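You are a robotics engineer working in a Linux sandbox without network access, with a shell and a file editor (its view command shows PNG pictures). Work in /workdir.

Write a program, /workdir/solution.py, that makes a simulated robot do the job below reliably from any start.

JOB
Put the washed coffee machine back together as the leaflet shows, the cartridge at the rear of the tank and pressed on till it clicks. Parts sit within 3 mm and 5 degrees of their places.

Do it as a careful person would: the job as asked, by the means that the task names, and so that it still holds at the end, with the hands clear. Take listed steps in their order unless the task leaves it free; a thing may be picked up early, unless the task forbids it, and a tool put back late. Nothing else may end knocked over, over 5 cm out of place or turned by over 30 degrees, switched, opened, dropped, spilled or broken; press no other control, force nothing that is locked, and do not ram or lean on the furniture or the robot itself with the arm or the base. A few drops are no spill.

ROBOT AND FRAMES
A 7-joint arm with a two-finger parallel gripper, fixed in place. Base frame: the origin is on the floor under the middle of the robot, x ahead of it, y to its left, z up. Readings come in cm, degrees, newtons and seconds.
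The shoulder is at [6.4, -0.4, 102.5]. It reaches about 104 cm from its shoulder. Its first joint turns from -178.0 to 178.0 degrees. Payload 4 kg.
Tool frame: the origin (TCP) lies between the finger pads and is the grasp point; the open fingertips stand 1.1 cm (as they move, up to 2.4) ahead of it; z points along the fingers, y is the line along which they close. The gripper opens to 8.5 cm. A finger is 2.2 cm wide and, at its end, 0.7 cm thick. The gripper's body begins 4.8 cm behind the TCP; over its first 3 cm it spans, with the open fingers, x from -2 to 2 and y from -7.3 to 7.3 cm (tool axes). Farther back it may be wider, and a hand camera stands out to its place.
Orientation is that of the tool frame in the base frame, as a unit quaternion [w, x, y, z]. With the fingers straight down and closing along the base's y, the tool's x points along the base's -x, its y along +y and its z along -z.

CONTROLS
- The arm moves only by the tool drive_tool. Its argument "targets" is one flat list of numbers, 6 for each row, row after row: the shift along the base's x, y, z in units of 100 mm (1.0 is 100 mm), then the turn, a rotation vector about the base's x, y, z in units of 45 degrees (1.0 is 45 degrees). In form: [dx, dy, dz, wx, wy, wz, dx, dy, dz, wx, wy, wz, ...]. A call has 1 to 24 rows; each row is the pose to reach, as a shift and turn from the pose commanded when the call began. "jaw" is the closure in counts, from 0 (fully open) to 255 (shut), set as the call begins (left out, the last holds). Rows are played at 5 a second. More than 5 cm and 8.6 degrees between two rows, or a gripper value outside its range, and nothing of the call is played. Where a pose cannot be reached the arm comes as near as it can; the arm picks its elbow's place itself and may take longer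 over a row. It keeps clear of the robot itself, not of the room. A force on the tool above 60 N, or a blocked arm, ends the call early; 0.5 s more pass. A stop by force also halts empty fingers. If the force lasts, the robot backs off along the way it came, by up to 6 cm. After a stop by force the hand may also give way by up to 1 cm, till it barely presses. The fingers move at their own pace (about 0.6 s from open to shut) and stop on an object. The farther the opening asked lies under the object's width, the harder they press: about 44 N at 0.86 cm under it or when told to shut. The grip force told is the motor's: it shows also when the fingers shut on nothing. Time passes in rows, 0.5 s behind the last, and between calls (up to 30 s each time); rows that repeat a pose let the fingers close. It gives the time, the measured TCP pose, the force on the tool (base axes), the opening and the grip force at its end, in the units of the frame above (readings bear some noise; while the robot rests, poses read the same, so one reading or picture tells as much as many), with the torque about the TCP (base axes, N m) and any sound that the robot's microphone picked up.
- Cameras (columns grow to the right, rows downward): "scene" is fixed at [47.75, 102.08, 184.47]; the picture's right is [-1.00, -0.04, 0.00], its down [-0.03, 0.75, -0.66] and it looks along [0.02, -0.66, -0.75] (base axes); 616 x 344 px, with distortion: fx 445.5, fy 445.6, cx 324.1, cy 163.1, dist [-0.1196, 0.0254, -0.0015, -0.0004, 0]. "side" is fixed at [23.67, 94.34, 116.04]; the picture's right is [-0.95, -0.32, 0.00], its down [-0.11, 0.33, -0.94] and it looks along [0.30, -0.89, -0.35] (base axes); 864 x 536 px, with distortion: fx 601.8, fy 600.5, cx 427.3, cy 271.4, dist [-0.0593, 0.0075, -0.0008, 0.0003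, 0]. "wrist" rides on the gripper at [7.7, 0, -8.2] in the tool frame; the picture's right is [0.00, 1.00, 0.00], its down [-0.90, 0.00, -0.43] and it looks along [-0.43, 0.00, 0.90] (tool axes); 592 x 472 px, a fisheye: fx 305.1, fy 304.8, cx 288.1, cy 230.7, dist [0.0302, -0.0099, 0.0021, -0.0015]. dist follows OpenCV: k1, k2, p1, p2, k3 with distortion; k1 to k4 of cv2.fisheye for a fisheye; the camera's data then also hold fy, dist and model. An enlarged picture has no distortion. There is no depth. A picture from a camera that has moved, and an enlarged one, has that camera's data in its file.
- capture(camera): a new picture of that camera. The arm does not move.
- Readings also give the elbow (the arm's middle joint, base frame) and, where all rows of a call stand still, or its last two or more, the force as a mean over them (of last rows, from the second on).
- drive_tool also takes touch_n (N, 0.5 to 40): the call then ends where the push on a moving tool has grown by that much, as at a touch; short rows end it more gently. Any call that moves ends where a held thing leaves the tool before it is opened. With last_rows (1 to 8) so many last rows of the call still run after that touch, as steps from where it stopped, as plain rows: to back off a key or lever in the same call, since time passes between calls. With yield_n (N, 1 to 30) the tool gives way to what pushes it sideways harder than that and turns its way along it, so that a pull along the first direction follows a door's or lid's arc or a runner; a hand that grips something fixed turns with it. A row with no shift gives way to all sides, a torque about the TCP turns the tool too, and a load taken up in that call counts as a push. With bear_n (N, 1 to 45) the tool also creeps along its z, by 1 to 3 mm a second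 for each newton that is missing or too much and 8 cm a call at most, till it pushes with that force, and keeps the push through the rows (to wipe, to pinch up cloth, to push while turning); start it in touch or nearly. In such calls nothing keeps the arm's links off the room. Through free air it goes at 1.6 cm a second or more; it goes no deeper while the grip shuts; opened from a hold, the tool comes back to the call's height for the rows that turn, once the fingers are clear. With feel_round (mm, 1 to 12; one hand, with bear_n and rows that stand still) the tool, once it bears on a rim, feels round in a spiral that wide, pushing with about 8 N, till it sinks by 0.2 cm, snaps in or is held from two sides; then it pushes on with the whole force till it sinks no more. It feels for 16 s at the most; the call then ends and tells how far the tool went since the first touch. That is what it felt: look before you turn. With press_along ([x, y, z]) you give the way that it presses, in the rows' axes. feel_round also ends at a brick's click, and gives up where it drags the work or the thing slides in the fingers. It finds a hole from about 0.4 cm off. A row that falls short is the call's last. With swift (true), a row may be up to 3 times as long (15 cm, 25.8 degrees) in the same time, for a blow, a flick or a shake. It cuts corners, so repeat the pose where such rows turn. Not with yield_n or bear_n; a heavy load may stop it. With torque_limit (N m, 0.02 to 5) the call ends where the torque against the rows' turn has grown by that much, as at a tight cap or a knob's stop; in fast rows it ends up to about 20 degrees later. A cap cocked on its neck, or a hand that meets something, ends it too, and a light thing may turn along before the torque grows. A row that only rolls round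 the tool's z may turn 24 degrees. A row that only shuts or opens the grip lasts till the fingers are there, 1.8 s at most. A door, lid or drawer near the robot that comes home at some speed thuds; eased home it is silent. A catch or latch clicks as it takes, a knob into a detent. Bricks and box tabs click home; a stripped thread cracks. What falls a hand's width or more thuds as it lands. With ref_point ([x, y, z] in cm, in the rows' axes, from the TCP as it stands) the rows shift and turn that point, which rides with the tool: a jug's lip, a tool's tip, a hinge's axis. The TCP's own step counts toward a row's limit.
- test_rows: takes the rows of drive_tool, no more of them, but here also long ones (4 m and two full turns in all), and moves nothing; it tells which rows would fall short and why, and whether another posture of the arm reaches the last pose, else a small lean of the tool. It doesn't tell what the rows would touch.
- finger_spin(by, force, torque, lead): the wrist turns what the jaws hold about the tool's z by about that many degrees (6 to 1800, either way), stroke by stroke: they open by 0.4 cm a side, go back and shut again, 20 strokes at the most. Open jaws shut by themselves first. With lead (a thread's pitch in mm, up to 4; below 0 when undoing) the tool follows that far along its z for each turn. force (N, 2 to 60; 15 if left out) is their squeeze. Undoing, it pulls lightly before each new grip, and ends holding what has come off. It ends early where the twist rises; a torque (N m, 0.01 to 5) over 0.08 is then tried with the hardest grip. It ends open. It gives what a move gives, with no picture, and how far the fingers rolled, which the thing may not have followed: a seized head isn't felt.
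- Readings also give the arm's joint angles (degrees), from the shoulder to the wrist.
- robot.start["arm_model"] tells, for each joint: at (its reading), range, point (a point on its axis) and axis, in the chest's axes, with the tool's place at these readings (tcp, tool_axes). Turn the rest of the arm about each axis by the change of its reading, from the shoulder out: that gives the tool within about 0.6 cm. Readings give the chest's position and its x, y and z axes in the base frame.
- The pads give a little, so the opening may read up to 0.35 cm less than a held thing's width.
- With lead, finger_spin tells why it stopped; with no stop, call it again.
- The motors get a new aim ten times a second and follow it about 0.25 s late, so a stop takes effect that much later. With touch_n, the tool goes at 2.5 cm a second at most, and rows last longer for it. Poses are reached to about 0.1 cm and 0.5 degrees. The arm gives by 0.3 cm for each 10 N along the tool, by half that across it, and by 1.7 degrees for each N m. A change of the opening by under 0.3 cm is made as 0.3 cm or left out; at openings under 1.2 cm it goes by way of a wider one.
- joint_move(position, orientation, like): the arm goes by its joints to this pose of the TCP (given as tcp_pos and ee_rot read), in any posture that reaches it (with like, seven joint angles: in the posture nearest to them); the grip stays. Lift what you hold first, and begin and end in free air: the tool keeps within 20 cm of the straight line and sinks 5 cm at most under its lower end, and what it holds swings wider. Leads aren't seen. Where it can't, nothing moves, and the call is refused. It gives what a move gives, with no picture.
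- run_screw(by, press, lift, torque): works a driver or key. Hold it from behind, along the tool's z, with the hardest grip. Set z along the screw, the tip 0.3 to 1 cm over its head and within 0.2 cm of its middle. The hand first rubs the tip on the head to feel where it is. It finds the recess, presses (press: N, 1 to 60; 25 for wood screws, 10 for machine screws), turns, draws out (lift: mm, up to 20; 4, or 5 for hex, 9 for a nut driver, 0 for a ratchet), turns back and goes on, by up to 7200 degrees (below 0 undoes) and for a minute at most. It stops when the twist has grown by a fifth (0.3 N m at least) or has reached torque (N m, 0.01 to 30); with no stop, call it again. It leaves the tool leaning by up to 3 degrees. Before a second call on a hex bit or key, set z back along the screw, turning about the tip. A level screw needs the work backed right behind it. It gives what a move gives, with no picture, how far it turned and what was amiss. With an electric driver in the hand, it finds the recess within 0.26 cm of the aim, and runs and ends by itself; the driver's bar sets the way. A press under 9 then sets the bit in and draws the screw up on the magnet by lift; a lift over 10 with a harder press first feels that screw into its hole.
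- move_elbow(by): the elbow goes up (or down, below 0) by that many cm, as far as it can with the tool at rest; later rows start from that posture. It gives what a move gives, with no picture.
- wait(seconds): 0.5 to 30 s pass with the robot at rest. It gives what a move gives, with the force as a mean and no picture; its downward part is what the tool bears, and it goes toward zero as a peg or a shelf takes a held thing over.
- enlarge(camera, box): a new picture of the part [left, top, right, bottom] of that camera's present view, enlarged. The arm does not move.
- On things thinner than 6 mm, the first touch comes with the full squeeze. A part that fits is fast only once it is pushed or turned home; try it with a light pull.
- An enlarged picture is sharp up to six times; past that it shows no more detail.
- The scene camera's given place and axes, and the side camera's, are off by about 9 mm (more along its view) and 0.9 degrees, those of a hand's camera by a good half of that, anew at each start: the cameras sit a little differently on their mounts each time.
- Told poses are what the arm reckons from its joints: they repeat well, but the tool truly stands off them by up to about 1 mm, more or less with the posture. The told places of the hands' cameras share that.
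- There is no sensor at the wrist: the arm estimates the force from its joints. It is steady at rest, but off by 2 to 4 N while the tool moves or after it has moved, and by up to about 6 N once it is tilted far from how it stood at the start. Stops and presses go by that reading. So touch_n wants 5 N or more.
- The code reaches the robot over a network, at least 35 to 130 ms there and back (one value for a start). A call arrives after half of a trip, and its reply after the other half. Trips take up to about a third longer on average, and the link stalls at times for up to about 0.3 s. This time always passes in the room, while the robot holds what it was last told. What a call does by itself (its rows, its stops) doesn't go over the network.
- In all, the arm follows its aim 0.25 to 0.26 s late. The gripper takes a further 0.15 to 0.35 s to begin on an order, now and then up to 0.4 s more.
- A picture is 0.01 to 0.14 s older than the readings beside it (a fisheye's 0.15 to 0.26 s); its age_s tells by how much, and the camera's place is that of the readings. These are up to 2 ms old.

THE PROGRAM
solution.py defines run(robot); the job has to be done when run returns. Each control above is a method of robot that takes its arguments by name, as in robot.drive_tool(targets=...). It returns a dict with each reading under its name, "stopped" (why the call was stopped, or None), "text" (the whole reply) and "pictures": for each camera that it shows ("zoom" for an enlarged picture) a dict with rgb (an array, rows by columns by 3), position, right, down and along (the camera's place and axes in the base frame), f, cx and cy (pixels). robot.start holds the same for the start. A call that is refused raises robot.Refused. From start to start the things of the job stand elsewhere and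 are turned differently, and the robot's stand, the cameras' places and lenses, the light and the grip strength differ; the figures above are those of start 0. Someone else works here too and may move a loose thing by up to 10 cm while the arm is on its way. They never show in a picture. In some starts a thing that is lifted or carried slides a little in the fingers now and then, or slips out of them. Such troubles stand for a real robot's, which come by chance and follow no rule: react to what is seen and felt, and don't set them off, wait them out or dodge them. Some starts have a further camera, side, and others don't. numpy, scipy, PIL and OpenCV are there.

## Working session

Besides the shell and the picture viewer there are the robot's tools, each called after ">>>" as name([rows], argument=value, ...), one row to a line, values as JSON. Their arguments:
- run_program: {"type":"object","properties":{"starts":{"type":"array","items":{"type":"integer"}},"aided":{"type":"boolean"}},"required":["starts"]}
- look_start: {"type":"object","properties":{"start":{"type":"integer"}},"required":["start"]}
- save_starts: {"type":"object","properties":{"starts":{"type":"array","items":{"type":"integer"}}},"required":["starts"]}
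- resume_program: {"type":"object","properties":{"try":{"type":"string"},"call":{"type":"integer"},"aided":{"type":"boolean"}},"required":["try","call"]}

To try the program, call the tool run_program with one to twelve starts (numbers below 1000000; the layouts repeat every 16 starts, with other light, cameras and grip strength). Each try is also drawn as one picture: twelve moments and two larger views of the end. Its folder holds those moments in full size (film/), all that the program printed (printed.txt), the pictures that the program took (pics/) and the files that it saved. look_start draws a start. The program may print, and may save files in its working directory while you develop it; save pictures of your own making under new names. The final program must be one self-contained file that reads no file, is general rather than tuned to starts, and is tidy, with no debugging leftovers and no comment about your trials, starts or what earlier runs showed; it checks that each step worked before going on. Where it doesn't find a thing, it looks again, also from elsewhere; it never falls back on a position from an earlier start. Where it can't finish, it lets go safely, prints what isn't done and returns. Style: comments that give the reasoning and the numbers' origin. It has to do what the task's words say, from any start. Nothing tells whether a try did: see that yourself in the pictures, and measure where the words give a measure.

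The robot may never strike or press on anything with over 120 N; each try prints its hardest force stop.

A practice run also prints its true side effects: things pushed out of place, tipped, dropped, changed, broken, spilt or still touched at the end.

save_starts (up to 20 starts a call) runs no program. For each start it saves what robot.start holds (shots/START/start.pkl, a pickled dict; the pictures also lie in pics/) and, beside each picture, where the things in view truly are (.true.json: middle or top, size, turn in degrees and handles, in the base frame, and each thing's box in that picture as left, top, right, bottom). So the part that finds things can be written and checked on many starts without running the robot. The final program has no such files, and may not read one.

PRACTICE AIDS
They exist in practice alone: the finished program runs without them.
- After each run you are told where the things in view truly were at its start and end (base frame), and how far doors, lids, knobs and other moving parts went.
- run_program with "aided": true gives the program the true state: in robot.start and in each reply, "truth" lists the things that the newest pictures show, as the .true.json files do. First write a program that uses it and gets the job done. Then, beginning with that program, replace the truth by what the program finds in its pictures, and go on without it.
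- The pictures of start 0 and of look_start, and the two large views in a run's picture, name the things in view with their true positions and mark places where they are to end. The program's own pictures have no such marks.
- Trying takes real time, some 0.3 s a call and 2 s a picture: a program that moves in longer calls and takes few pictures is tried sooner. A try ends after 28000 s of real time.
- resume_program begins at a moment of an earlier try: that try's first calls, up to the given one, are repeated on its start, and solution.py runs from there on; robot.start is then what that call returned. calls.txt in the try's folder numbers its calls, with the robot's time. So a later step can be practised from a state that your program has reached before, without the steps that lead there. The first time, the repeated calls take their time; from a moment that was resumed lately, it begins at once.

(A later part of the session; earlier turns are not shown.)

```bash
cd /workdir && cat src/f_plan.py && cat src/b_parts.py
```

```text
from e_scene import *


# ----------------------------------------------------------------------------------------
# Choosing grips. A part has to be held in a way that suits both where it lies and where it is
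# to go. Where there is none, it is set down on the way and taken again.
# ----------------------------------------------------------------------------------------
# The open fingers stand this far off each side of a part: three times the camera's usual error.
# Where room is short, as in the machine, less has to do.
GAP, TIGHT_GAP = 0.5, 0.3
# The hand comes in along its fingers from this far, where the camera sees past their tips.
APPROACH = 6.0
# How far the fingertips pass a site, how far it is off the pads' middle line, and the cost of that.
BITES = [(2.0, 0, 0), (1.3, 0, 0.1), (0.8, 0, 0.3), (0.5, 0, 0.7),
         (0.8, 0.5, 0.7), (0.8, -0.5, 0.7), (0.45, 0.6, 1.3), (0.45, -0.6, 1.3), (0.35, 0.8, 2.0), (0.35, -0.8, 2.0)]
# Setting a part down and taking it again costs as much as a poor grip.
REGRIP = 3.0
# The way that the wrist camera looks, in the tool's frame.
SIGHT = np.array([-0.43, 0, 0.9])


def opened(width, gap=GAP):
    return min(round(width + 2 * gap, 1), FULL_OPENING)


def hands(openings):
    """The hand's balls for each of these openings."""
    return np.array([hand_balls(round(float(opening), 1)) for opening in openings])


@functools.lru_cache(maxsize=None)
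def grips(name):
    """All the ways to hold a part: tool poses in its frame, their widths and their costs."""
    part, found = PARTS[name], []
    for site in part.sites:
        z = unit(np.cross(site.across, np.cross(-Z if abs(site.across[2]) < 0.9 else X, site.across)))
        poses, costs = zip(*[(frame(site.point, np.cross(y, z), y, z) @ turn(Y, lean)
                              @ shift(side, 0, bite - fingertip(site.width)), site.cost + cost)
                             for y in (site.across, -site.across) for lean in range(0, 360, 10)
                             for bite, side, cost in BITES])
        poses, costs = np.array(poses), np.array(costs)
        # Nothing but the pads may touch the part, neither on the way in nor while they shut.
        for opening, back in [(site.width + 0.4, 0)] + [(opened(site.width), back) for back in (0, 1.5, 3, APPROACH)]:
            balls = placed(poses @ shift(0, 0, -back), hand_balls(round(opening, 1)))
            free = gaps_to(part.model, np.eye(4), balls, 0.3).min(-1) > (0.25 if back else 0.1)
            poses, costs = poses[free], costs[free]
        found.append((poses, np.full(len(poses), site.width), costs))
    return [np.concatenate(column) for column in zip(*found)]


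class Station:
    """A place for a part, in its `base` or on the table; it comes in straight down by `depth`.
    `cost` holds what each grip (a column) costs there in each way that the hand may stand (a
    row). At first that is `extra` and the strain on the arm; `check` adds the nearness of other things.
    With `tilts`, a choice of poses at that place, the part is left there to fall over."""

    def __init__(self, planner, pose, base=None, depth=0.0, extra=0.0, tilts=None):
        self.planner, self.pose, self.base, self.depth, self.tilts = planner, pose, base, depth, tilts
        self.approach, self.gap = (APPROACH / 2, TIGHT_GAP) if base == 'machine' else (APPROACH, planner.gap)
        falls = np.arange(0, planner.part.fall + 0.1, 0.5) if base else [0]
        likenesses = planner.part.likenesses()
        if planner.name == 'pipe' and not base:
            # Its ends are alike, so where it lies either may become its top.
            likenesses = [*likenesses, *(shift(2 * planner.part.model.middle) @ turn(X, 180) @ likenesses)]
        self.ways = [(shift(0, 0, fall) @ pose @ tilt @ likeness, roll, fall) for tilt in tilts or [np.eye(4)]
                     for likeness in likenesses for roll in planner.rolls for fall in falls]
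        self.seated = np.array([fall == 0 for _, _, fall in self.ways])
        tools = np.array([self.tool(way, slice(None)) for way in range(len(self.ways))])
        _, _, up = np.moveaxis(tools[..., 2, :3], -1, 0)
        tips = tools[..., 2, 3] + up * fingertip(planner.widths) - 1.1 * np.abs(tools[..., 2, 0])
        likely = (up < 0.1) & (tips > planner.scene.height + 0.1)
        tools, arm = tools[likely], planner.arm
        self.cost = np.full(likely.shape, np.inf, np.float32)
        # An upright hand sees and feels best, and a camera that looks up can't line a part up with its holder.
        blind = np.maximum(angle_between(tools[:, :3, :3] @ SIGHT, -Z) - 65, 0) * bool(base)
        self.cost[likely] = (np.max([arm.strain(poses) for poses in (tools, *self.ends(tools))], 0) + (blind / 15) ** 2
                             + (angle_between(tools[:, :3, 2], -Z) / 60) ** 2 + shunning(tools, planner.scene.failed))
        self.cost += np.array([[(roll / 6) ** 2 + 0.7 * fall + extra] for _, roll, fall in self.ways])
        self.checked = ~np.isfinite(self.cost).any(0)

    def tool(self, way, grip):
        pose, roll, _ = self.ways[way]
        return pose @ self.planner.grips[grip] @ shift(0, 0, 1.5) @ turn(X, roll) @ shift(0, 0, -1.5)

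    def ends(self, tools):
        """Where the hand is, clear of the station, without the part and with it."""
        return tools @ shift(0, 0, -self.approach), shift(0, 0, self.depth + 1.2) @ tools

    def check(self, chosen):
        planner = self.planner
        ways, columns = np.nonzero(np.isfinite(self.cost[:, chosen]))
        columns = chosen[columns]
        tools = np.array([self.tool(way, grip) for way, grip in zip(ways, columns)])
        shut, wide = hands(planner.widths[columns]), hands(opened(w, self.gap) for w in planner.widths[columns])
        back, above = self.ends(tools)
        gaps = np.full(len(tools), 1.5)
        for poses, balls in ((tools, wide), (tools, shut), (tools @ shift(0, 0, -2), wide), (back, wide),
                             (shift(0, 0, self.depth / 2) @ tools, shut), (above, shut)):
            free = gaps > 0.2
            # The table is flat and its height is known well, so the hand may go nearer to it.
            gaps[free] = np.minimum(gaps[free], planner.scene.clearance(
                arm_balls(planner.arm, poses[free], balls[free]), [planner.name], 1.5, table_spare=0.6))
        self.cost[ways, columns] += np.where(gaps > 0.2, 2 * (1 - gaps / 1.5) ** 2, np.inf)
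        self.checked[chosen] = True


class Planner:
    """Finds the cheapest way to get a part to its seat, from where it lies or, with `held` (the
    tool's pose in its frame, and the width), from the hand."""

    def __init__(self, arm, scene, name, held=None):
        self.arm, self.scene, self.name, self.part, self.held = arm, scene, name, PARTS[name], held
        self.grips, self.widths, self.costs = grips(name)
        self.block = scene.poses.get('block')
        if held:
            self.grips, self.widths, self.costs = (
                np.concatenate([[own], rest]) for own, rest in zip((*held, 0), grips(name)))

    def next_step(self, seat, to_seat=True):
        """The station that the hand goes to next, the part's pose and the tool's there, and the
        grip's width. Without `to_seat` the part is set down on the way in any case."""
        for self.total, self.path in self.plans(seat, to_seat):
            if self.path:
                station, grip = self.path[0]
                way = np.where(station.seated | bool(self.held), station.cost[:, grip], np.inf).argmin()
                if not station.base:
                    station.pose = station.ways[way][0]
                return station, station.ways[way][0], station.tool(way, grip), self.widths[grip], self.grips[grip]
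        raise NoGrip(f'no grip gets the {self.name} to its place')

    def plans(self, seat, to_seat):
        """The best plan by ever more daring means; its steps are None where there is none."""
        # Rolling the hand about its x gains reach, but the part has to tip as it is taken or let go.
        for self.gap, self.rolls in ((GAP, [0]), (TIGHT_GAP, [0, -2, 2]), (GAP, [0, -4, 4, -8, 8, -14, 14])):
            start = None if self.held else self.present()
            goal = Station(self, seat, 'machine', self.part.depth)
            best = self.cheapest(start, goal, []) if to_seat else (np.inf, None)
            if best[0] > 2.5 * REGRIP:
                best = min(best, self.cheapest(start, goal, self.stopovers(), to_seat), key=lambda plan: plan[0])
            yield best
        # A part that has fallen over may be beyond that. It is then set down on an edge, as nearly
        # the right way up as the hand can bring it, and falls the rest of the way.
        part, self.rolls = self.part, [0]
        down = -part.rests[0][2, :3] @ part.likenesses()[:, :3, :3]
        fallen = 180 if self.held else angle_between(down @ start.pose[:3, :3].T, -Z).min()
        for spot, _, _ in sorted(self.free_spots(), key=lambda place: -place[1])[:1]:
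            for tilt in np.arange(15, fallen - 10, 15):
                tilts = [part.grounded(turn(Z, yaw) @ part.rests[0] @ turn(radial(side), tilt))
                         for yaw in range(0, 360, 45) for side in (range(0, 360, 45) if part.turns else [90])]
                yield self.cheapest(start, Station(self, shift(spot), tilts=tilts), [])

    def present(self):
        base = self.scene.bases.get(self.name)
        return Station(self, self.scene.poses[self.name], base, {'machine': self.part.depth, 'block': BLOCK_DEPTH}.get(base, 0))

    def free_spots(self):
        """The four best free places on the table in easy reach, each with the room that there is round
        it and what it is worse by than the first."""
        scene, part = self.scene, self.part
        x, y = np.meshgrid(np.arange(-46, 47, 2.0), np.arange(-28, 15, 2.0))
        spots = apply(scene.table, np.column_stack([x.ravel(), y.ravel(), np.ones(x.size)]))
        radius = np.linalg.norm(spots[:, :2] - self.arm.shoulder[:2], axis=1)
        room = np.full(len(spots), 14.0)
        for model, pose in scene.bodies(without=[self.name]):
            room = np.minimum(room, gaps_to(model, pose, np.column_stack([spots, 0 * radius]), 14))
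        # The longer a part is carried, the likelier it is to slip on the way.
        here = scene.poses.get(self.name, self.arm.pose)
        carried = sum(np.linalg.norm(spots[:, :2] - pose[:2, 3], axis=1) for pose in (here, scene.poses['machine']))
        merit = np.where(room > np.linalg.norm(part.model.half[:2]) + 2.5,
                         np.minimum(room, 10) - np.abs(radius - 50) / 3 - carried / 6, -np.inf)
        found, most = [], merit.max()
        while len(found) < 4 and np.isfinite(merit.max()):
            best = merit.argmax()
            found.append((spots[best] - Z, room[best], (most - merit[best]) / 4))
            merit[np.linalg.norm(spots - spots[best], axis=1) < 12] = -np.inf
        return found

    def stopovers(self):
        """The part's steady rests on the free spots, and the hole in the block that suits it."""
        scene, part, stations = self.scene, self.part, []
        for (spot, room, worse), rest in itertools.product(self.free_spots(), part.rests[:part.steady]):
            turns = part.turns if abs(rest[2, 2]) > 0.99 else 1
            if room > np.abs(apply(rest, part.model.points)[:, :2]).max() + 2.5:
                stations += [Station(self, shift(spot) @ turn(Z, yaw) @ rest, extra=worse)
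                             for yaw in (np.arange(0, 360 / turns, 45) if turns else [0])]
        if self.name in BLOCK_HOLES and 'block' in scene.poses:
            stations += [Station(self, scene.poses['block'] @ BLOCK_HOLES[self.name] @ turn(Z, yaw), 'block', BLOCK_DEPTH)
                         for yaw in (range(0, 360, 30) if part.turns else [0])]
        return stations

    def cheapest(self, start, goal, stopovers, to_seat=True):
        """The cost and the (station, grip) steps of the best plan with up to two stopovers. Plans
        are made on what is known, and what they rely on is then checked, till one holds."""
        stations = [goal, *stopovers] + [start] * (not self.held)
        first = np.where(np.arange(len(self.grips)) == 0, 0, np.inf)

        def rows(station):
            # Unchecked grips are expected to cost a little more, or all would be checked in turn.
            return np.array([station.cost.min(0), station.cost[station.seated].min(0)]) + 0.7 * ~station.checked

        put, take = table = np.stack([rows(station) for station in stations], 1)
        between = slice(1, 1 + len(stopovers))
        while True:
            # onward[n][s, g]: the cost from bringing the part to station s in grip g, with n stopovers left.
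            onward = []
            left = np.r_[0, np.full(len(stopovers), np.inf)]
            for _ in range(3):
                onward.append(put[:len(left)] + self.costs + left[:, None])
                left[1:] = REGRIP + (take[between] + onward[-1].min(0)).min(1)
            if not to_seat:
                onward[-1][0] = np.inf
            path, through = [], []
            here, taking = start, (first if self.held else take[-1])
            total = np.min(taking + onward[-1].min(0))
            if not np.isfinite(total):
                return np.inf, None
            for ahead in onward[::-1]:
                costs = taking + ahead
                index, grip = np.unravel_index(costs.argmin(), costs.shape)
                for station in filter(None, (here, stations[index])):
                    path.append((station, grip))
                    through.append(costs[index])
                here, taking = stations[index], take[index]
                if here is goal:
                    break
            if all(station.checked[grip] for station, grip in path):
                return total, path
            for (station, grip), costs in zip(path, through):
                if not station.checked[grip]:
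                    order = np.argsort(costs)
                    station.check(order[~station.checked[order] & np.isfinite(costs[order])][:16])
                    table[:, stations.index(station)] = rows(station)
from a_geometry import *


# ----------------------------------------------------------------------------------------
# The parts. All sizes were measured by laying these shapes over close-up pictures, to about
# half a millimetre. A part's z runs up from its underside as it sits in the machine. The
# machine's x runs from its tower to its hot plate; its front, with the switch, faces -y.
# ----------------------------------------------------------------------------------------
class Site:
    """A place to grip: the point between the pads, the line along which they close and the
    width there. `cost` is what it is worse by than the part's best site."""

    def __init__(self, point, across, width, cost=0.0):
        self.point, self.across, self.width, self.cost = np.array(point, float), unit(across), width, cost


class Part:
    """A model with what is needed to find, hold and fit it.

    downs:   roughly the directions (own axes) on which it can rest, the usual one first
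    steady:  on how many of those it may be set down
    turns:   in how many turns about its z it is the same; 0 for a round part
    seat:    its place in the machine's frame
    carrier: the thing that it has to fit closely there
    depth:   how far it has to come straight down onto its seat
    rim:     how high over its seat it stops if it misses that
    fall:    how far it may slide by itself, if the hand has no room to go along
    play:    how far it can shift (cm), lean and turn (degrees) in its seat
    mark:    for a part whose ends look much alike, the colour that tells them apart
    loose:   whether it has room to be centred in its carrier after it has gone in
    """

    def __init__(self, solids, hull=None, downs=(-Z,), steady=1, turns=1, seat=(0, 0, 0), carrier='machine',
                 depth=0.0, rim=None, fall=0.0, play=(0.1, 1, 1.5), mark=None, loose=False, sites=()):
        self.model, self.turns, self.play, self.mark, self.sites = Model(solids, hull), turns, play, mark, sites
        self.seat, self.carrier, self.steady, self.loose = shift(seat), carrier, steady, loose
        self.depth, self.rim, self.fall = depth, rim or depth, fall
        self.rests = [self.rest(unit(down)) for down in downs]

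    def rest(self, down):
        """Its pose on the face of its convex hull that is nearest to `down`."""
        normals = ConvexHull(self.model.points).equations[:, :3]
        down = normals[np.argmax(normals @ down)]
        axis = np.cross(down, -Z)
        return self.grounded(turn(unit(axis) if np.linalg.norm(axis) > 1e-6 else X, angle_between(down, -Z)))

    def grounded(self, pose):
        """The part, turned as in that pose, centred on the origin with its lowest point at no height."""
        points = apply(pose, self.model.points)
        middle = (points.min(0) + points.max(0)) / 2
        return shift(-middle[0], -middle[1], -points[:, 2].min()) @ pose

    def likenesses(self):
        """The turns about its z that leave it the same; every 15 degrees for a round part."""
        return np.array([turn(Z, a) for a in np.linspace(0, 360, self.turns or 24, endpoint=False)])


def radial(angle):
    return turn(Z, angle)[:3, 0]


TOWER, POST, PLATE = shift(-8.5, 0, 0), shift(-3, 0, 0), shift(5, 0, 0)
SCOOP_SOCKET = shift(-2.2, -5.2, 0)
BOWL = shift(0, 0, 7.7) @ turn(X, 90)
JUG_HANDLE = [(4.2, 0, 7.3), (6.6, 0, 7.31), (7.6, 0, 6.6), (7.69, 0, 5.5), (7.41, 0, 2.0)]
# The holes of the drying block. The tube's, once it is free, takes the scoop's handle with room to spare.
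BLOCK_HOLES = {'pipe': shift(-7, 0, 0.4), 'tube': shift(0, 0, 0.4), 'scoop': shift(0, 0, 0.4)}
BLOCK_DEPTH = 2.8
# The leaflet is an A3 sheet that leans back, printed with five by three frames.
SHEET = shift(0, -7.5, 0.45) @ turn(X, 60)

PARTS = {
    'machine': Part([
        Box(12.5, 7, (0.25, 2.65), 'dark', 0.45),
        Box(3.6, 6.2, (2.25, 11), 'steel', 0.4, TOWER),
        *walls(3.0, 5.6, (11, 11.88), 0.5, 'dark', 0.15, TOWER),
        Box((-4.9, -1.4), 2.4, (2.25, 14), 'dark', 0.2),
        Box(0.7, 1.5, (13.6, 17), 'steel', 0.2, POST),
        ring(4.75, 5.3, 2.65, 3.1, 'dark', PLATE),
        Lathe([(0.46, 2.65), (0.9, 2.65), (0.9, 5.55), (0.55, 5.55), (0.46, 5.46)], 'dark', SCOOP_SOCKET),
        Box((-10, -7.8), (-7.4, -6.9), (0.7, 1.7), 'red', 0.1)]),
    'block': Part([
        Box(9.5, 3, (0, 0.42), 'white'), Box(9.5, 2, (0.3, 3.2), 'white')], turns=2),
    'leaflet': Part(
        [Box((x - 4, x + 4), (y + 0.05, y + 8.67), (-0.1, 0), 'paper', 0, SHEET)
         for x in np.arange(-2, 3) * 8.1 for y in 0.75 + np.arange(3) * 8.72]
        + [Box(21, (0, 29.7), (-0.4, -0.05), 'paper', 0, SHEET)],
        hull=[Box(21, (-0.5, 29.7), (-1, 0.5), place=SHEET), Box(21, (0, 11), (0, 13))], downs=()),

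    'tank': Part(
        [*walls(2.65, 5.25, (0, 10), 0.25, 'teal', 0.12), Box(2.7, 5.3, (0.01, 0.35), 'teal'),
         Lathe([(0.65, 0.35), (1.05, 0.35), (1.05, 2.5), (0.8, 2.5), (0.65, 2.35)], 'dark'),
         rod(0.6, 0.35, 1.2, 'white', 0.12, shift(0, 3.2, 0))],
        downs=(-Z, X, -X, Y, -Y, Z), seat=(-8.5, 0, 11), depth=0.9, play=(0.1, 0, 1), mark='white',
        sites=[Site((0, 0, 9.2), X, 5.8)]
        + [Site((0, y, z), X, 5.8, 1.0) for y in (-3.5, 3.5) for z in (9.2, 5, 1.5)]
        + [Site((0, y, 9.2), Y, 0.25, 2.5) for y in (-5.375, 5.375)]
        + [Site((x, 0, 9.2), X, 0.25, 2.5) for x in (-2.775, 2.775)]),
    'cartridge': Part(
        [rod(1.3, 0, 5.17, 'white', 0.19), rod(0.65, 5.0, 8.7, 'blue', 0.1)],
        downs=(X, -Z), steady=2, turns=0, seat=(-8.5, 3.2, 11.35), carrier='tank', depth=9.7, play=(0.03, 5, 0),
        sites=[Site((0, 0, 8.1), Y, 1.3), Site((0, 0, 6.8), Y, 1.3, 0.5),
               Site((0, 0, 4.2), Y, 2.6), Site((0, 0, 2.8), Y, 2.6)]),
    'pipe': Part(
        [rod(0.6, 0, 11.7, 'steel', 0.15)],
        downs=(X, -Z), turns=0, seat=(-8.5, 0, 11.35), carrier='tank', depth=9.7, rim=2.15, play=(0.05, 3, 0),
        sites=[Site((0, 0, 11), Y, 1.2), Site((0, 0, 8.5), Y, 1.2, 0.5), Site((0, 0, 6), Y, 1.2, 0.5)]),
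    'tank lid': Part(
        [Box(2.9, 5.5, (0.55, 0.83), 'dark'), Box(2.52, 5.13, (0, 0.55), 'dark'),
         ring(0.73, 1.0, 0.55, 0.831, 'dark')]
        + [Box(0.58, (s * 2.23, s * 4.58), (0.6, 2.44), 'dark', 0.16) for s in (-1, 1)],
        downs=(-Z, Z, (0.57, 0, 0.82)), turns=2, seat=(-8.5, 0, 20.45), carrier='tank', depth=2.7, rim=0.55,
        play=(0.13, 0, 1.5), loose=True,
        sites=[Site((0, 3.4, 2.0), X, 1.16), Site((0, 3.4, 2.0), Y, 2.35, 1.0),
               Site((0, 3.5, 0.69), X, 5.8, 3.0), Site((2.3, 0, 0.41), Z, 0.83, 3.0)]),
    'jug': Part(
        [Lathe([(0, 0), (4.6, 0), (4.6, 5.16), (3.7, 7.15), (0, 7.15)], 'glass'),
         ring(3.63, 3.73, 7.19, 7.96, 'dark'), Box((3.7, 4.28), 0.58, (6.84, 7.87), 'dark')]
        + [rod(0.58, 0, np.linalg.norm(np.subtract(b, a)), 'dark', 0, along(a, b))
           for a, b in zip(JUG_HANDLE, JUG_HANDLE[1:])],
        downs=(-Z, Z, (0.52, 0.85, 0), (0.52, -0.85, 0)), seat=(5, 0, 2.65), depth=1.0, rim=0.45,
        play=(0.15, 0, 5),
        sites=[Site((0, 0, 7.65), radial(a), 7.46, abs(a - 90) / 100) for a in range(30, 151, 15)]
        + [Site((6.9, 0, 6.9), Y, 1.16, 3.0), Site((7.6, 0, 4), Y, 1.16, 3.0)]),
    'jug lid': Part(
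        [Lathe([(0.56, 0), (3.09, 0), (3.09, 0.75), (3.8, 0.75), (3.8, 1.1), (1.6, 1.1), (1.6, 2.2),
                (0.72, 2.2), (0.56, 2.04)], 'dark')],
        downs=(-Z, Z, (0.45, 0, 0.89)), turns=0, seat=(5, 0, 9.9), depth=0.8, play=(0.4, 0, 0),
        sites=[Site((0, 0, 1.9), Y, 3.2), Site((0, 0, 0.92), Y, 7.6, 3.0), Site((3.0, 0, 0.55), Z, 1.1, 3.0)]),
    'tube': Part(
        [rod(0.49, 0, 7.56, 'red', 0.1),
         Lathe([(0.39, 7.56), (1.1, 7.56), (1.1, 8.5), (0.7, 8.5), (0.39, 8.23)], 'red')],
        downs=((1, 0, -0.08), Z, -Z), turns=0, seat=(5, 0, 4.55), carrier='jug lid', depth=7.6, fall=1.0,
        sites=[Site((0, 0, 8.3), Y, 2.2), Site((0, 0, 5.2), Y, 0.98, 0.5)]),
    'bracket': Part(
        [*walls(0.74, 1.55, (0, 2.78), 0.37, 'dark'), Box((1.1, 4.5), 1.57, (0, 0.79), 'dark'),
         Lathe([(3.11, 0), (4.3, 0), (4.3, 0.79), (3.23, 0.79), (3.11, 0.67)], 'dark', shift(8, 0, 0))],
        downs=(-Z, (0.18, 0, 1), (-0.3, 1, 0), (-0.3, -1, 0)), seat=(-3, 0, 14), depth=3.0,
        sites=[Site((0, 0, 2.1), Y, 3.84), Site((0, 0, 2.1), X, 2.22, 0.5), Site((2.6, 0, 0.55), Y, 3.14, 1.5)]
        + [Site((8, 0, 0.55) + 3.7 * radial(a), radial(a), 1.3, 3.0) for a in range(-135, 136, 45)]
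        + [Site((8, 0, 0.4) + 3.7 * radial(a), Z, 0.79, 3.0) for a in (-90, 0, 90)]),
    # The bracket sags by a degree on its post, so what it carries sits 0.13 cm low.
    'basket': Part(
        [Lathe([(0, 0), (2.79, 0), (3.02, 1.42), (3.73, 1.42), (4.51, 6), (4.21, 6), (3.46, 1.7),
                (2.7, 1.7), (2.7, 0.41), (0, 0.41)], 'brown')],
        downs=(-Z, Z, (1, 0, -0.17)), turns=0, seat=(5, 0, 13.27), carrier='bracket', depth=1.6,
        # Flat pads on the curved wall stand 0.15 cm wider than it is thick.
        sites=[Site((4.2, 0, 5.5), (0.986, 0, -0.168), 0.45), Site((0, 0, 0.8), Y, 5.85, 2.0)]),
    'mesh': Part(
        [Lathe([(0, 0), (2.2, 0), (3.54, 4.31), (3.7, 4.31), (3.7, 4.61), (3.45, 4.61), (2.1, 0.22),
                (0, 0.22)], 'gold'),
         rod(0.29, 0.2, 3.1, 'dark'), rod(0.7, 3.02, 4.72, 'dark', 0.1)],
        downs=(-Z, Z, (1, 0, -0.35)), turns=0, seat=(5, 0, 13.67), carrier='basket', depth=5.7, rim=1.3,
        play=(0.2, 1, 0), loose=True,
        sites=[Site((0, 0, 4.3), Y, 1.4), Site((0, 0, 4.46), Y, 7.4, 2.0),
               Site((3.35, 0, 4.2), (0.955, 0, -0.297), 0.5, 3.0), Site((0, 0, 0.4), Y, 5.0, 3.0)]),
    'basket lid': Part(
        [Lathe([(0.7, 0), (3.9, 0), (3.9, 0.59), (4.6, 0.59), (4.6, 0.8), (1.18, 0.88), (1.18, 3.7),
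                (0.83, 3.7), (0.7, 3.57)], 'dark')],
        downs=(-Z, (0.64, 0, 0.77), Z), turns=0, seat=(5, 0, 18.68), depth=0.7, rim=0.6, play=(0.3, 1, 0),
        sites=[Site((0, 0, 3.1), Y, 2.36), Site((3.6, 0, 0.4), Z, 0.8, 3.0), Site((0, 0, 0), Y, 7.8, 3.0)]),
    # The scoop stands on the tip of its handle with the bowl open to the front.
    'scoop': Part(
        [rod(0.4, 0, 6.56, 'white', 0.1), Lathe([(0, -0.9), (1.1, -0.9), (1.6, 0.9), (0, 0.9)], 'white', BOWL)],
        downs=(-Y, Y, (1, 0.28, -0.16), (-1, 0.28, -0.16), -Z), steady=2, seat=(-2.2, -5.2, 2.65), depth=3.0,
        fall=2.0, play=(0.06, 3, 8),
        sites=[Site((0, 0, 8.75), Y, 1.8)]
        + [Site((0, 0, z), across, 0.8, 0.5 + (z < 3)) for z in (1.0, 2.0, 3.0, 3.8, 4.6) for across in (X, Y)]),
    'outlet arm': Part(
        [Box((-1.1, 14.6), 1.1, (1.18, 2.4), 'steel', 0.32), ring(0.65, 1.07, 0, 1.18, 'dark'),
         Lathe([(0, 0), (0.52, 0), (0.52, 0.57), (1.06, 0.57), (1.06, 1.18), (0, 1.18)], 'red', shift(13.5, 0, 0))],
        downs=(-Z, Z, Y, -Y), seat=(-8.5, 0, 21.9), carrier='pipe', depth=1.3, mark='red', loose=True,
        sites=[Site((x, 0, 2.0), Y, 2.2, abs(x - 6.75) / 6) for x in (2.5, 6.75, 11)]
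        + [Site((6.75, 0, 1.79), Z, 1.22, 1.0), Site((0, 0, 0.4), X, 2.14, 2.0)]
        + [Site((x, 0, 1.4), Y, 2.2, 2.0) for x in (2.5, 11)]),
}
# These two stand on feet and a prop that their models leave out.
PARTS['machine'].rests = PARTS['leaflet'].rests = [np.eye(4)]

# The leaflet's steps. Its last picture shows both the scoop and the outlet arm.
ORDER = ['tank', 'cartridge', 'pipe', 'tank lid', 'jug', 'jug lid', 'tube', 'bracket', 'basket', 'mesh',
         'basket lid', 'scoop', 'outlet arm']

# The table's top is 120 x 70 cm. Its frame lies in the middle of the top, y away from the robot.
TABLE_HALF = np.array([60.0, 35.0])
TABLE_HEIGHT = 74.0
TABLE_TOP = Model([Box(*TABLE_HALF, (-0.01, 0))])


# ----------------------------------------------------------------------------------------
# The hand, in the tool's frame: the gripper's linkage, its body, the camera and the wrist.
# ----------------------------------------------------------------------------------------
FULL_OPENING = 8.5


def fingertip(opening):
    """How far the fingertips stand ahead of the TCP: they swing on links of 5.75 cm."""
    return np.sqrt(5.75 ** 2 - (opening / 2 - 0.57) ** 2) - 3.3


def hand_solids(opening):
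    half, tip, share = opening / 2, fingertip(opening), opening / FULL_OPENING
    knuckle, heel = (half + 0.75, tip - 4.45), (half + 2.55, tip - 5.1)
    elbow = (5.55 + 0.9 * share, -6.4 - 2.4 * share)

    def link(a, b, length, width, thickness):
        place = shift(0, *np.add(a, b) / 2) @ turn(X, np.degrees(np.arctan2(a[0] - b[0], b[1] - a[1])))
        return Box(width, thickness, length / 2 + thickness, place=place)

    finger = [Box(1.1, (half, half + 0.7), (tip - 3.75, tip)),
              Box(1.1, (half + 0.4, half + 1.3), (tip - 4.2, tip - 0.65)),
              link(knuckle, heel, 1.9, 1.5, 0.65), link((1.32, -7.75), knuckle, 5.75, 1.95, 0.65),
              link(heel, elbow, 4.6, 1.5, 0.8), link(elbow, (3.06, -8.35), 3.2, 1.5, 0.9)]
    other = [Box(*box.half, place=turn(Z, 180) @ box.place) for box in finger]
    return finger + other + [Box(2.0, 2.2, (-8.9, -4.9)), Box((-5.3, -3), 1.6, (-12, -8)),
                             Box((3, 9.8), 1.3, (-11.6, -8.2)), Box((3, 7.7), 4.6, (-16.2, -13.6))]


@functools.lru_cache(maxsize=None)
def finger_model(opening):
    """The fingers, which hide things from the wrist camera."""
    return Model(hand_solids(opening)[:12])


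@functools.lru_cache(maxsize=None)
def hand_balls(opening):
    """Balls (x, y, z, radius) that fill the hand and the wrist, for quick tests against things."""
    half, tip = opening / 2, fingertip(opening)
    # Balls leave corners out, so those of the fingertips are added as points.
    balls = [(x, s * y, tip, 0) for x in (-1.1, 1.1) for y in (half + 0.1, half + 0.7) for s in (-1, 1)]
    for box in hand_solids(opening):
        radius = box.half.min()
        spans = [np.linspace(-h, h, 1 + int(np.ceil(h / radius - 1e-6))) for h in box.half - radius]
        centres = apply(box.place, np.stack(np.meshgrid(*spans), -1).reshape(-1, 3))
        # The larger bodies are known less exactly than the fingers and get some room to spare.
        balls += [(*centre, radius + 0.3 * (radius > 1)) for centre in centres]
    balls += [(0, 0, -11.2, 4.3)] + [(0, 0, z, 4.8) for z in np.arange(-14.5, -33, -4)]
    return np.array(balls)
```

```bash
cd /workdir && cat src/g_look.py
```

```text
from f_plan import *


# ----------------------------------------------------------------------------------------
# Looking about.
# ----------------------------------------------------------------------------------------
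# A thing that is there shows its colour on half its surface or more.
COLOURED = 0.4
# A push that has grown by this much (N) on the way down means that something is in the way.
BUMP = 12.0


def upright(model, pose):
    """A level frame under a body's middle, to turn it about."""
    return shift(*apply(pose, model.middle)[:2], apply(pose, model.points)[:, 2].min())


def offset(model, a, b, turns=1):
    """How far apart two poses of a model are: its middle (cm) and its turn (degrees)."""
    angle = np.linalg.norm(rotvec(a @ inv(b))) if turns else angle_between(a[:3, 2], b[:3, 2])
    return np.linalg.norm(apply(a, model.middle) - apply(b, model.middle)), angle


class Lookout:
    """Carries the hand about, and keeps the scene true to what the wrist camera shows."""

    def __init__(self, robot):
        self.arm = Arm(robot)
        self.scene = Scene(find_table(robot.start['pictures']))
        self.camera = Camera(robot, self.arm.pose, self.scene.table)
        # The part in the hand, the tool's pose in its frame, and the width it is held by.
        self.held, self.grip, self.width = None, None, None
        # Things that have to be looked for, each with the point where it was last.
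        self.lost = {}
        # For each part, its poses in the frames of the holders that it may have slipped into.
        self.holders = {name: {} for name in PARTS}
        # For each thing, the poses where it seemed to be till a closer look.
        self.mirages = {name: [] for name in PARTS}
        # The parts whose ends have yet to be told apart, and whether the hand has met something.
        self.untold, self.bumped = set(), False

    # ------------------------------------------------------------------ getting about
    def balls(self, opening=None):
        balls = hand_balls(round(opening or self.arm.opening, 1))
        if self.held:
            points = apply(inv(self.grip), PARTS[self.held].model.surface(200)[0])
            balls = np.concatenate([balls, np.column_stack([points, np.full(len(points), 0.1)])])
        return balls

    def in_hand(self):
        return [(PARTS[self.held].model, self.arm.pose @ inv(self.grip))] if self.held else []

    def feel_held(self):
        """Notices by the fingers' opening that the part has slipped out."""
        if self.held and self.arm.opening < max(self.width - 0.6, 0.08):
            (model, pose), name = self.in_hand()[0], self.held
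            self.held, self.lost[name] = None, apply(pose, model.middle)
            raise Trouble(f'the {name} has slipped out of the fingers')

    @property
    def least(self):
        """How high the hand passes over the bare table. A part is carried low, so that it doesn't
        fall far if it slips. Else the hand stays over the loose parts (12 cm), and till the leaflet
        is found over that too (26 cm)."""
        return self.scene.height + (29 if 'leaflet' not in self.scene.poses else 3 if self.held and not self.lost else 13)

    def travel(self, goal, opening=None, watch=()):
        """Goes up, over and, by feel, down to a pose. Before it goes down it sets the fingers and
        checks that the things in `watch` are still in their places."""
        arm, may_rise = self.arm, True
        hands = [self.balls(width) for width in (np.linspace(arm.opening, opening, 4) if opening else [None])]
        # The arm picks its elbow's place as it rises, so the swing is worked out again up there.
        for legs_left in range(8, -1, -1):
            way = route(arm, self.scene, goal, hands, self.least, may_rise and legs_left, self.held, legs_left > 3)
            if way is None:
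                self.scene.failed.append(goal)
                arm.glide(shift(0, 0, 2) @ arm.pose if self.held else arm.pose @ shift(0, 0, -2), touch_n=BUMP)
                raise Trouble('there is no free way for the arm')
            up, angles, down = way
            if len(up) > 1:
                may_rise = arm.play(paced(up))
            else:
                may_rise = arm.swing(angles, arm.forward(angles[-1:])[0] if down is None else down[0])
            self.feel_held()
            if arm.stopped or not (may_rise or len(up) > 1):
                raise self.bump(goal, f'the arm was stopped on its way: {arm.stopped or "out of reach"}')
            if len(up) == 1 and down is not None:
                break
        if opening:
            arm.open_to(opening)
            if arm.opening > opening + 0.4:
                arm.open_to(arm.opening + 1)
                raise self.bump(goal, 'there is something between the fingers')
        if watch:
            self.confirm(watch)
        if not arm.play([*paced(down), goal] if len(down) > 1 else [goal], touch_n=BUMP):
            self.feel_held()
            arm.glide(shift(0, 0, 2) @ arm.pose)
            raise self.bump(goal, 'the hand met something on its way down')
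        self.feel_held()

    def bump(self, goal, message):
        """The trouble of a hand that didn't get to its goal. Things near it are then in doubt."""
        self.scene.failed.append(goal)
        self.bumped = True
        for name, pose in self.scene.poses.items():
            if name not in self.scene.bases and np.linalg.norm((pose - self.arm.pose)[:2, 3]) < 25:
                self.lose(name)
        return Trouble(message)

    def view(self, middle, radius):
        return self.camera.view(self.arm.pose, self.arm.opening, middle, radius)

    def look_from(self, target, distance, radius, cost):
        """A view of a target from the best place at that distance; `cost` rates poses and lines of sight."""
        opening = None if self.held else FULL_OPENING
        for distance in distance + np.arange(0, 25, 6):
            poses, strain, sights = viewpoints(self.arm, self.scene, self.camera, target, distance, self.balls(opening))
            low = self.scene.too_low(placed(poses, self.balls(opening)), self.least)
            if len(poses):
                best = np.argmin(strain + cost(poses, sights) + low)
                self.travel(poses[best], opening if self.arm.opening < 8 else None)
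                return self.view(target, radius)
        raise Trouble('there is no place to look from')

    def look_down(self, target, distance, radius):
        return self.look_from(target, distance, radius, lambda poses, sights: angle_between(sights, -Z) / 20)

    def look_round(self, target, distance, radius, count, earlier=(), apart=40):
        """The earlier views and so many more, from sides that far apart (degrees) and with the hand turned differently."""
        views = list(earlier)

        def sameness(poses, sights):
            cost = angle_between(sights, -Z) / 40
            if views:
                sides = np.min([angle_between(sights, target - view.pose[:3, 3]) for view in views], 0)
                turns = np.min([angle_between(poses[:, :3, 1], view.tool[:3, 1]) for view in views], 0)
                cost = cost - 2.5 * (np.minimum(sides / apart, 1) + np.minimum(turns / 70, 1))
            return cost

        for _ in range(count):
            views.append(self.look_from(target, distance, radius, sameness))
        return views

    def sweep(self, depth=-9):
        """Five views along the table, that far behind its middle line, and one towards its back."""
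        table = self.scene.table
        start = np.sign(apply(inv(table), self.arm.pose[:3, 3])[0] or 1)
        shots = [((start * x, depth, 0), 54, 28, -Z) for x in (44, 22, 0, -22, -44)] + [((5, 15, 8), 62, 45, (0, 0.6, -0.8))]
        return [self.look_from(apply(table, target), distance, radius, lambda poses, sights: (
            angle_between(sights, table[:3, :3] @ way) / 12 + angle_between(poses[:, :3, 1], table[:3, 0]) / 40))
            for target, distance, radius, way in shots]

    # ------------------------------------------------------------------ finding things
    def guess(self, name, pose=None, loose=1.0):
        """A thing, with what is in it, as it may have moved on the table or in its holder."""
        scene, model = self.scene, PARTS[name].model
        known = scene.poses.get(name, pose)
        pose = known if pose is None else pose
        bodies = [(model, pose)] + [(body, pose @ inv(known) @ place) for body, place in scene.bodies(scene.group(name)[1:])]
        if scene.bases.get(name) == 'block':
            return Guess(bodies, [0.2, 0.2, 0.02, 4, 4, 20 * bool(PARTS[name].turns)], shift(apply(pose, 1.4 * Z)))
        if name in scene.bases:
            return Guess(bodies, [0.3, 0.3, 0.3, 3, 3, 5 * bool(PARTS[name].turns)], upright(model, pose))
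        spin = min(8, 50 / model.reach) * loose
        if name in scene.perched:
            return Guess(bodies, [0.6 * loose] * 3 + [spin] * 3, pose @ shift(model.middle))
        if name == 'scoop' and 'block' in scene.poses and PARTS['block'].model.distance(
                apply(inv(scene.poses['block']) @ pose, model.points)).min() < 0.3:
            # Its bowl may lie on the block's foot, 0.4 cm up, with the tip of its handle on the table.
            return Guess(bodies, [loose, loose, 0, 3, 3, spin], shift(pose[:3, 3]))
        return Guess(bodies, [loose, loose, 0, 0, 0, spin], upright(model, pose))

    def others(self, name):
        """The bodies that may hide a thing."""
        groups = [part for thing in (name, *self.lost) for part in self.scene.group(thing)]
        return self.scene.bodies(without=groups) + self.in_hand()

    def proof(self, views, guess, others):
        """How much speaks for a fitted guess: 0 unless a view has most of it, and its edges and
        colour are there; else the more, the more of its edges are."""
        model, pose = guess.bodies[0]
        points = apply(pose, model.surface(60)[0])
        if (guess.support < SURE or max(view.shows(points).mean() for view in views) < 0.6
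                or colour_support(views, guess.bodies[0], others + guess.bodies[1:]) < COLOURED):
            return 0
        return (guess.support - SEEN) * np.sqrt(guess.count)

    def find(self, name, views, around, radius, rests):
        """Searches the views for a thing, and enters it in the scene if it is there. It is taken to be
        on the table in one of these rests or, if none are given, to lie anyhow on other things."""
        scene, part, others = self.scene, PARTS[name], self.others(name)
        model, tried, most, best = part.model, [], 0, None
        scene.perched = scene.perched - {name} if rests else scene.perched | {name}

        def among(pose, poses):
            return any(np.less(offset(model, pose, other, part.turns), (1.2, 15)).all() for other in poses)

        for rough in (search(views, part, rests, around, radius, scene.table) if rests
                      else search_anyhow(views, part, around, radius, others, scene.height)):
            points = apply(rough, model.surface(60)[0])
            if among(rough, tried) or any(
                    np.mean(body.distance(apply(inv(place), points)) < 0) > 0.2 for body, place in others):
                continue
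            # The block's ends differ only by what stands in it.
            for pose in rough @ (part.likenesses() if scene.group(name)[1:] else np.eye(4)[None]):
                guess = self.guess(name, pose)
                # A fit that is half way there is given more steps.
                for _ in range(3):
                    before = guess.support
                    fit(views, [guess], others, max(0.9, model.reach / 18))
                    if not max(0.33, before + 0.03) < guess.support < 0.7:
                        break
                proof = self.proof(views, guess, others)
                if proof > most and not among(guess.pose, self.mirages[name]):
                    most, best = proof, guess.pose
            tried += [rough, guess.pose]
            if len(tried) >= (8 if most else 24) * (1 if rests else 3):
                break
        if most:
            scene.move(name, best @ inv(scene.poses.setdefault(name, best)))
            self.lost.pop(name, None)
            if part.mark:
                self.untold.add(name)
        return bool(most)

    def find_again(self, name, views, around, radius, rests):
        """Finds a lost thing. In one view a small part can be mistaken for the edges of others, so
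        unless it is just where it was, it has to be found in two closer views from other sides too."""
        scene, part = self.scene, PARTS[name]
        before = scene.poses.get(name)
        for view in views:
            view.known, view.maps = self.others(name), {}
        for _ in range(3):
            if not self.find(name, views, around, radius, rests):
                break
            pose = scene.poses[name]
            if name not in ORDER or (before is not None and np.less(offset(part.model, before, pose, part.turns), (0.4, 6)).all()):
                return True
            self.lost[name] = middle = apply(pose, part.model.middle)
            close = self.look_round(middle, 24 + part.model.reach, 4 + part.model.reach, 2, views[:1], 35 if rests else 18)[1:]
            if self.find(name, close, middle, 0, rests):
                return True
            self.mirages[name].append(scene.remove(name))
        return False

    def find_in_holder(self, name, views):
        """Checks whether a part is in a place that it was taken from or was being put into."""
        scene = self.scene
        for base, place in self.holders[name].items():
            scene.poses[name], scene.bases[name] = scene.poses[base] @ place, base
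            others = self.others(name)
            guess = refine(views, self.guess(name), others, 0.5)
            if self.proof(views, guess, others):
                scene.poses[name] = guess.pose
                del self.lost[name]
                return True
            scene.remove(name)
        return False

    def tell_ends(self, name):
        """Looks at the mark of a part whose ends are much alike, and turns its pose round if need be:
        the tank's white spigot is lighter than its floor, the outlet's nozzle redder than its socket.
        Where the mark can't be seen, as in a tank on its side, the ends stay untold."""
        model, pose = self.scene.bodies([name])[0]
        channel, clear = {'white': (0, 0.15), 'red': (1, 0.1)}[PARTS[name].mark]
        points, face = model.surface(4000)
        marked = np.flatnonzero(model.colours[face] == PARTS[name].mark)
        points, face = points[marked], face[marked]
        flip = shift(model.middle) @ turn(Z, 180) @ shift(-model.middle)
        middle, distance, eyes = apply(pose, model.middle), 28, []

        def visible(eye, pose):
            local = apply(inv(pose), eye)
            seen = (model.normals[face] @ unit(local - points.mean(0)) > 0.2) & ~model.hides(local, points)
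            for body, place in self.others(name):
                seen &= ~body.hides(apply(inv(place), eye), apply(inv(place) @ pose, points))
            return seen

        def hidden(poses, sights):
            ways, index = np.unique(np.round(sights, 2), axis=0, return_inverse=True)
            counts = np.array([min(visible(middle - distance * way, pose @ end).sum() for end in (np.eye(4), flip))
                               for way in ways])
            again = sum(angle_between(sights, middle - eye) < 15 for eye in eyes)
            return 6 * (1 - counts / max(counts.max(), 1))[index] + 3 * again

        for _ in range(3):
            view = self.look_from(middle, distance, model.reach + 2, hidden)
            eyes.append(view.pose[:3, 3])
            self.refit(name, [view])
            tones_seen = []
            for end in (self.scene.poses[name], self.scene.poses[name] @ flip):
                spots = apply(end, points[visible(eyes[-1], end)])
                spots = spots[view.shows(spots)]
                tones_seen.append(sample(view.tone, view.pixels(spots)[None])[0, :, channel].mean() if len(spots) else np.nan)
            if abs(tones_seen[0] - tones_seen[1]) > clear:
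                self.scene.poses[name] = self.scene.poses[name] @ (flip if tones_seen[0] < tones_seen[1] else np.eye(4))
                self.untold.remove(name)
                return

    def refit(self, name, views, spread=0.6):
        """Corrects a thing's pose by these views; tells how far it was off (cm)."""
        guess, before = refine(views, self.guess(name, loose=0.5), self.others(name), spread), self.scene.poses[name]
        if guess.support < SEEN:
            self.lose(name)
            raise Trouble(f'the {name} is not where it was')
        self.scene.move(name, guess.motion)
        far, angle = offset(PARTS[name].model, before, guess.pose, PARTS[name].turns)
        return far + np.radians(angle) * PARTS[name].model.reach

    def lose(self, name):
        """Marks a thing as lost, and for a part in a holder that one too."""
        scene = self.scene
        for thing in filter(None, (scene.bases.get(name), name)):
            self.lost[thing] = apply(scene.poses[thing], PARTS[thing].model.middle)

    def confirm(self, names):
        """Checks, from where the hand is, those of these things that it has well in view."""
        for name in dict.fromkeys(self.scene.bases.get(name, name) for name in names):
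            model, pose = self.scene.bodies([name])[0]
            middle = apply(pose, model.middle)
            local = apply(inv(self.arm.pose @ self.camera.on_tool), middle)
            if angle_between(local, Z) < 40 and self.refit(name, [self.view(middle, model.reach + 3)], 0.8) > 1.2:
                raise Trouble(f'the {name} has been moved')

    def survey(self):
        """Finds all the things, and with them how the camera sits on its mount."""
        scene, middle = self.scene, self.scene.table[:3, 3]
        scene.poses, scene.bases, self.lost = {}, {}, {}
        views = self.sweep()
        for name in ('leaflet', 'machine'):
            if not self.find(name, views, middle, 70, PARTS[name].rests[:1]):
                self.lost[name] = middle
        self.find_lost()
        close = self.calibrate()
        # The pipe and the tube dry in the block, and are looked for as one with it.
        scene.poses.update(block=np.eye(4), pipe=BLOCK_HOLES['pipe'], tube=BLOCK_HOLES['tube'])
        scene.bases.update(pipe='block', tube='block')
        for name in ['block'] + [name for name in ORDER if name not in scene.bases]:
            if not self.find(name, views, middle, 70, PARTS[name].rests[:1]):
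                self.lost[name] = middle
        # All the things together, seen from near and far, give the mount more exactly still.
        names = [name for name in scene.poses if name not in (*scene.bases, *self.lost)]
        guesses = [self.guess(name, loose=0.5) for name in names]
        fit(views + close, guesses, [], 0.25, calibrate=True)
        for name, guess in zip(names, guesses):
            scene.move(name, guess.motion)
        scene.table[2, 3] = scene.poses['machine'][2, 3]
        edges = Guess([(TABLE_TOP, scene.table)], [2, 2, 0, 0, 0, 2], scene.table)
        fit(views, [edges], scene.bodies(), 2.0)
        if edges.support > SEEN:
            scene.table[:] = edges.pose

    def calibrate(self):
        """Fits the camera's mount to five views of the machine, and returns these."""
        scene = self.scene
        for _ in range(3):
            views = self.look_round(apply(scene.poses['machine'], 8 * Z), 36, 17, 5)
            guess = Guess(scene.bodies(['machine']), [1, 1, 0, 0, 0, 3], scene.poses['machine'])
            fit(views, [guess], [], 0.8, calibrate=True)
            # Had it been moved in between, no one pose would suit nearly all of its edges.
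            if guess.support > 0.7:
                scene.table[2, 3] = guess.pose[2, 3]
                scene.poses['machine'] = guess.pose
                return views
            self.camera.mount = np.eye(4)
            self.lost['machine'] = guess.pose[:3, 3]
            self.find_lost()
        raise Trouble("the machine's pictures don't agree with each other")

    def look_for(self, name, around):
        """Looks for a thing on the table round its last place, from above and from two sides; then on
        top of what stands there; then all over the table and the machine. Tells whether it is found."""
        scene, part, reach = self.scene, PARTS[name], PARTS[name].model.reach

        def on_things(place, apart):
            middle = place + 12 * Z
            return name in ORDER and self.find_again(name, self.look_round(middle, 38, 17, 3, apart=apart), middle, 15, [])

        def on_table(depth):
            return self.find_again(name, self.sweep(depth), scene.table[:3, 3], 70, part.rests)

        views = [self.look_down(around, 38 + reach, 16 + reach)]
        if self.find_in_holder(name, views) or self.find_again(name, views, around, 14, part.rests):
            return True
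        views = self.look_round(around, 44, 26, 2, views)
        # Only steep views show the inside of the tank, only slanted ones what lies under the basket.
        return (self.find_in_holder(name, views) or self.find_again(name, views, around, 24, part.rests)
                or on_things(around, 20) or on_table(-14)
                or on_things(scene.poses.get('machine', scene.table)[:3, 3], 45) or on_table(6))

    def find_lost(self):
        scene = self.scene
        while self.lost:
            name, around = next(iter(self.lost.items()))
            if name in scene.bases:
                around, base = scene.poses[name][:3, 3], scene.bases[name]
                self.holders[name][base] = inv(scene.poses[base]) @ scene.remove(name)
            self.mirages[name] = []
            if not self.look_for(name, np.r_[around[:2], scene.height]):
                del self.lost[name]
                scene.remove(name)
                if name != 'leaflet':
                    raise Missing(f'the {name} is nowhere to be seen')
```

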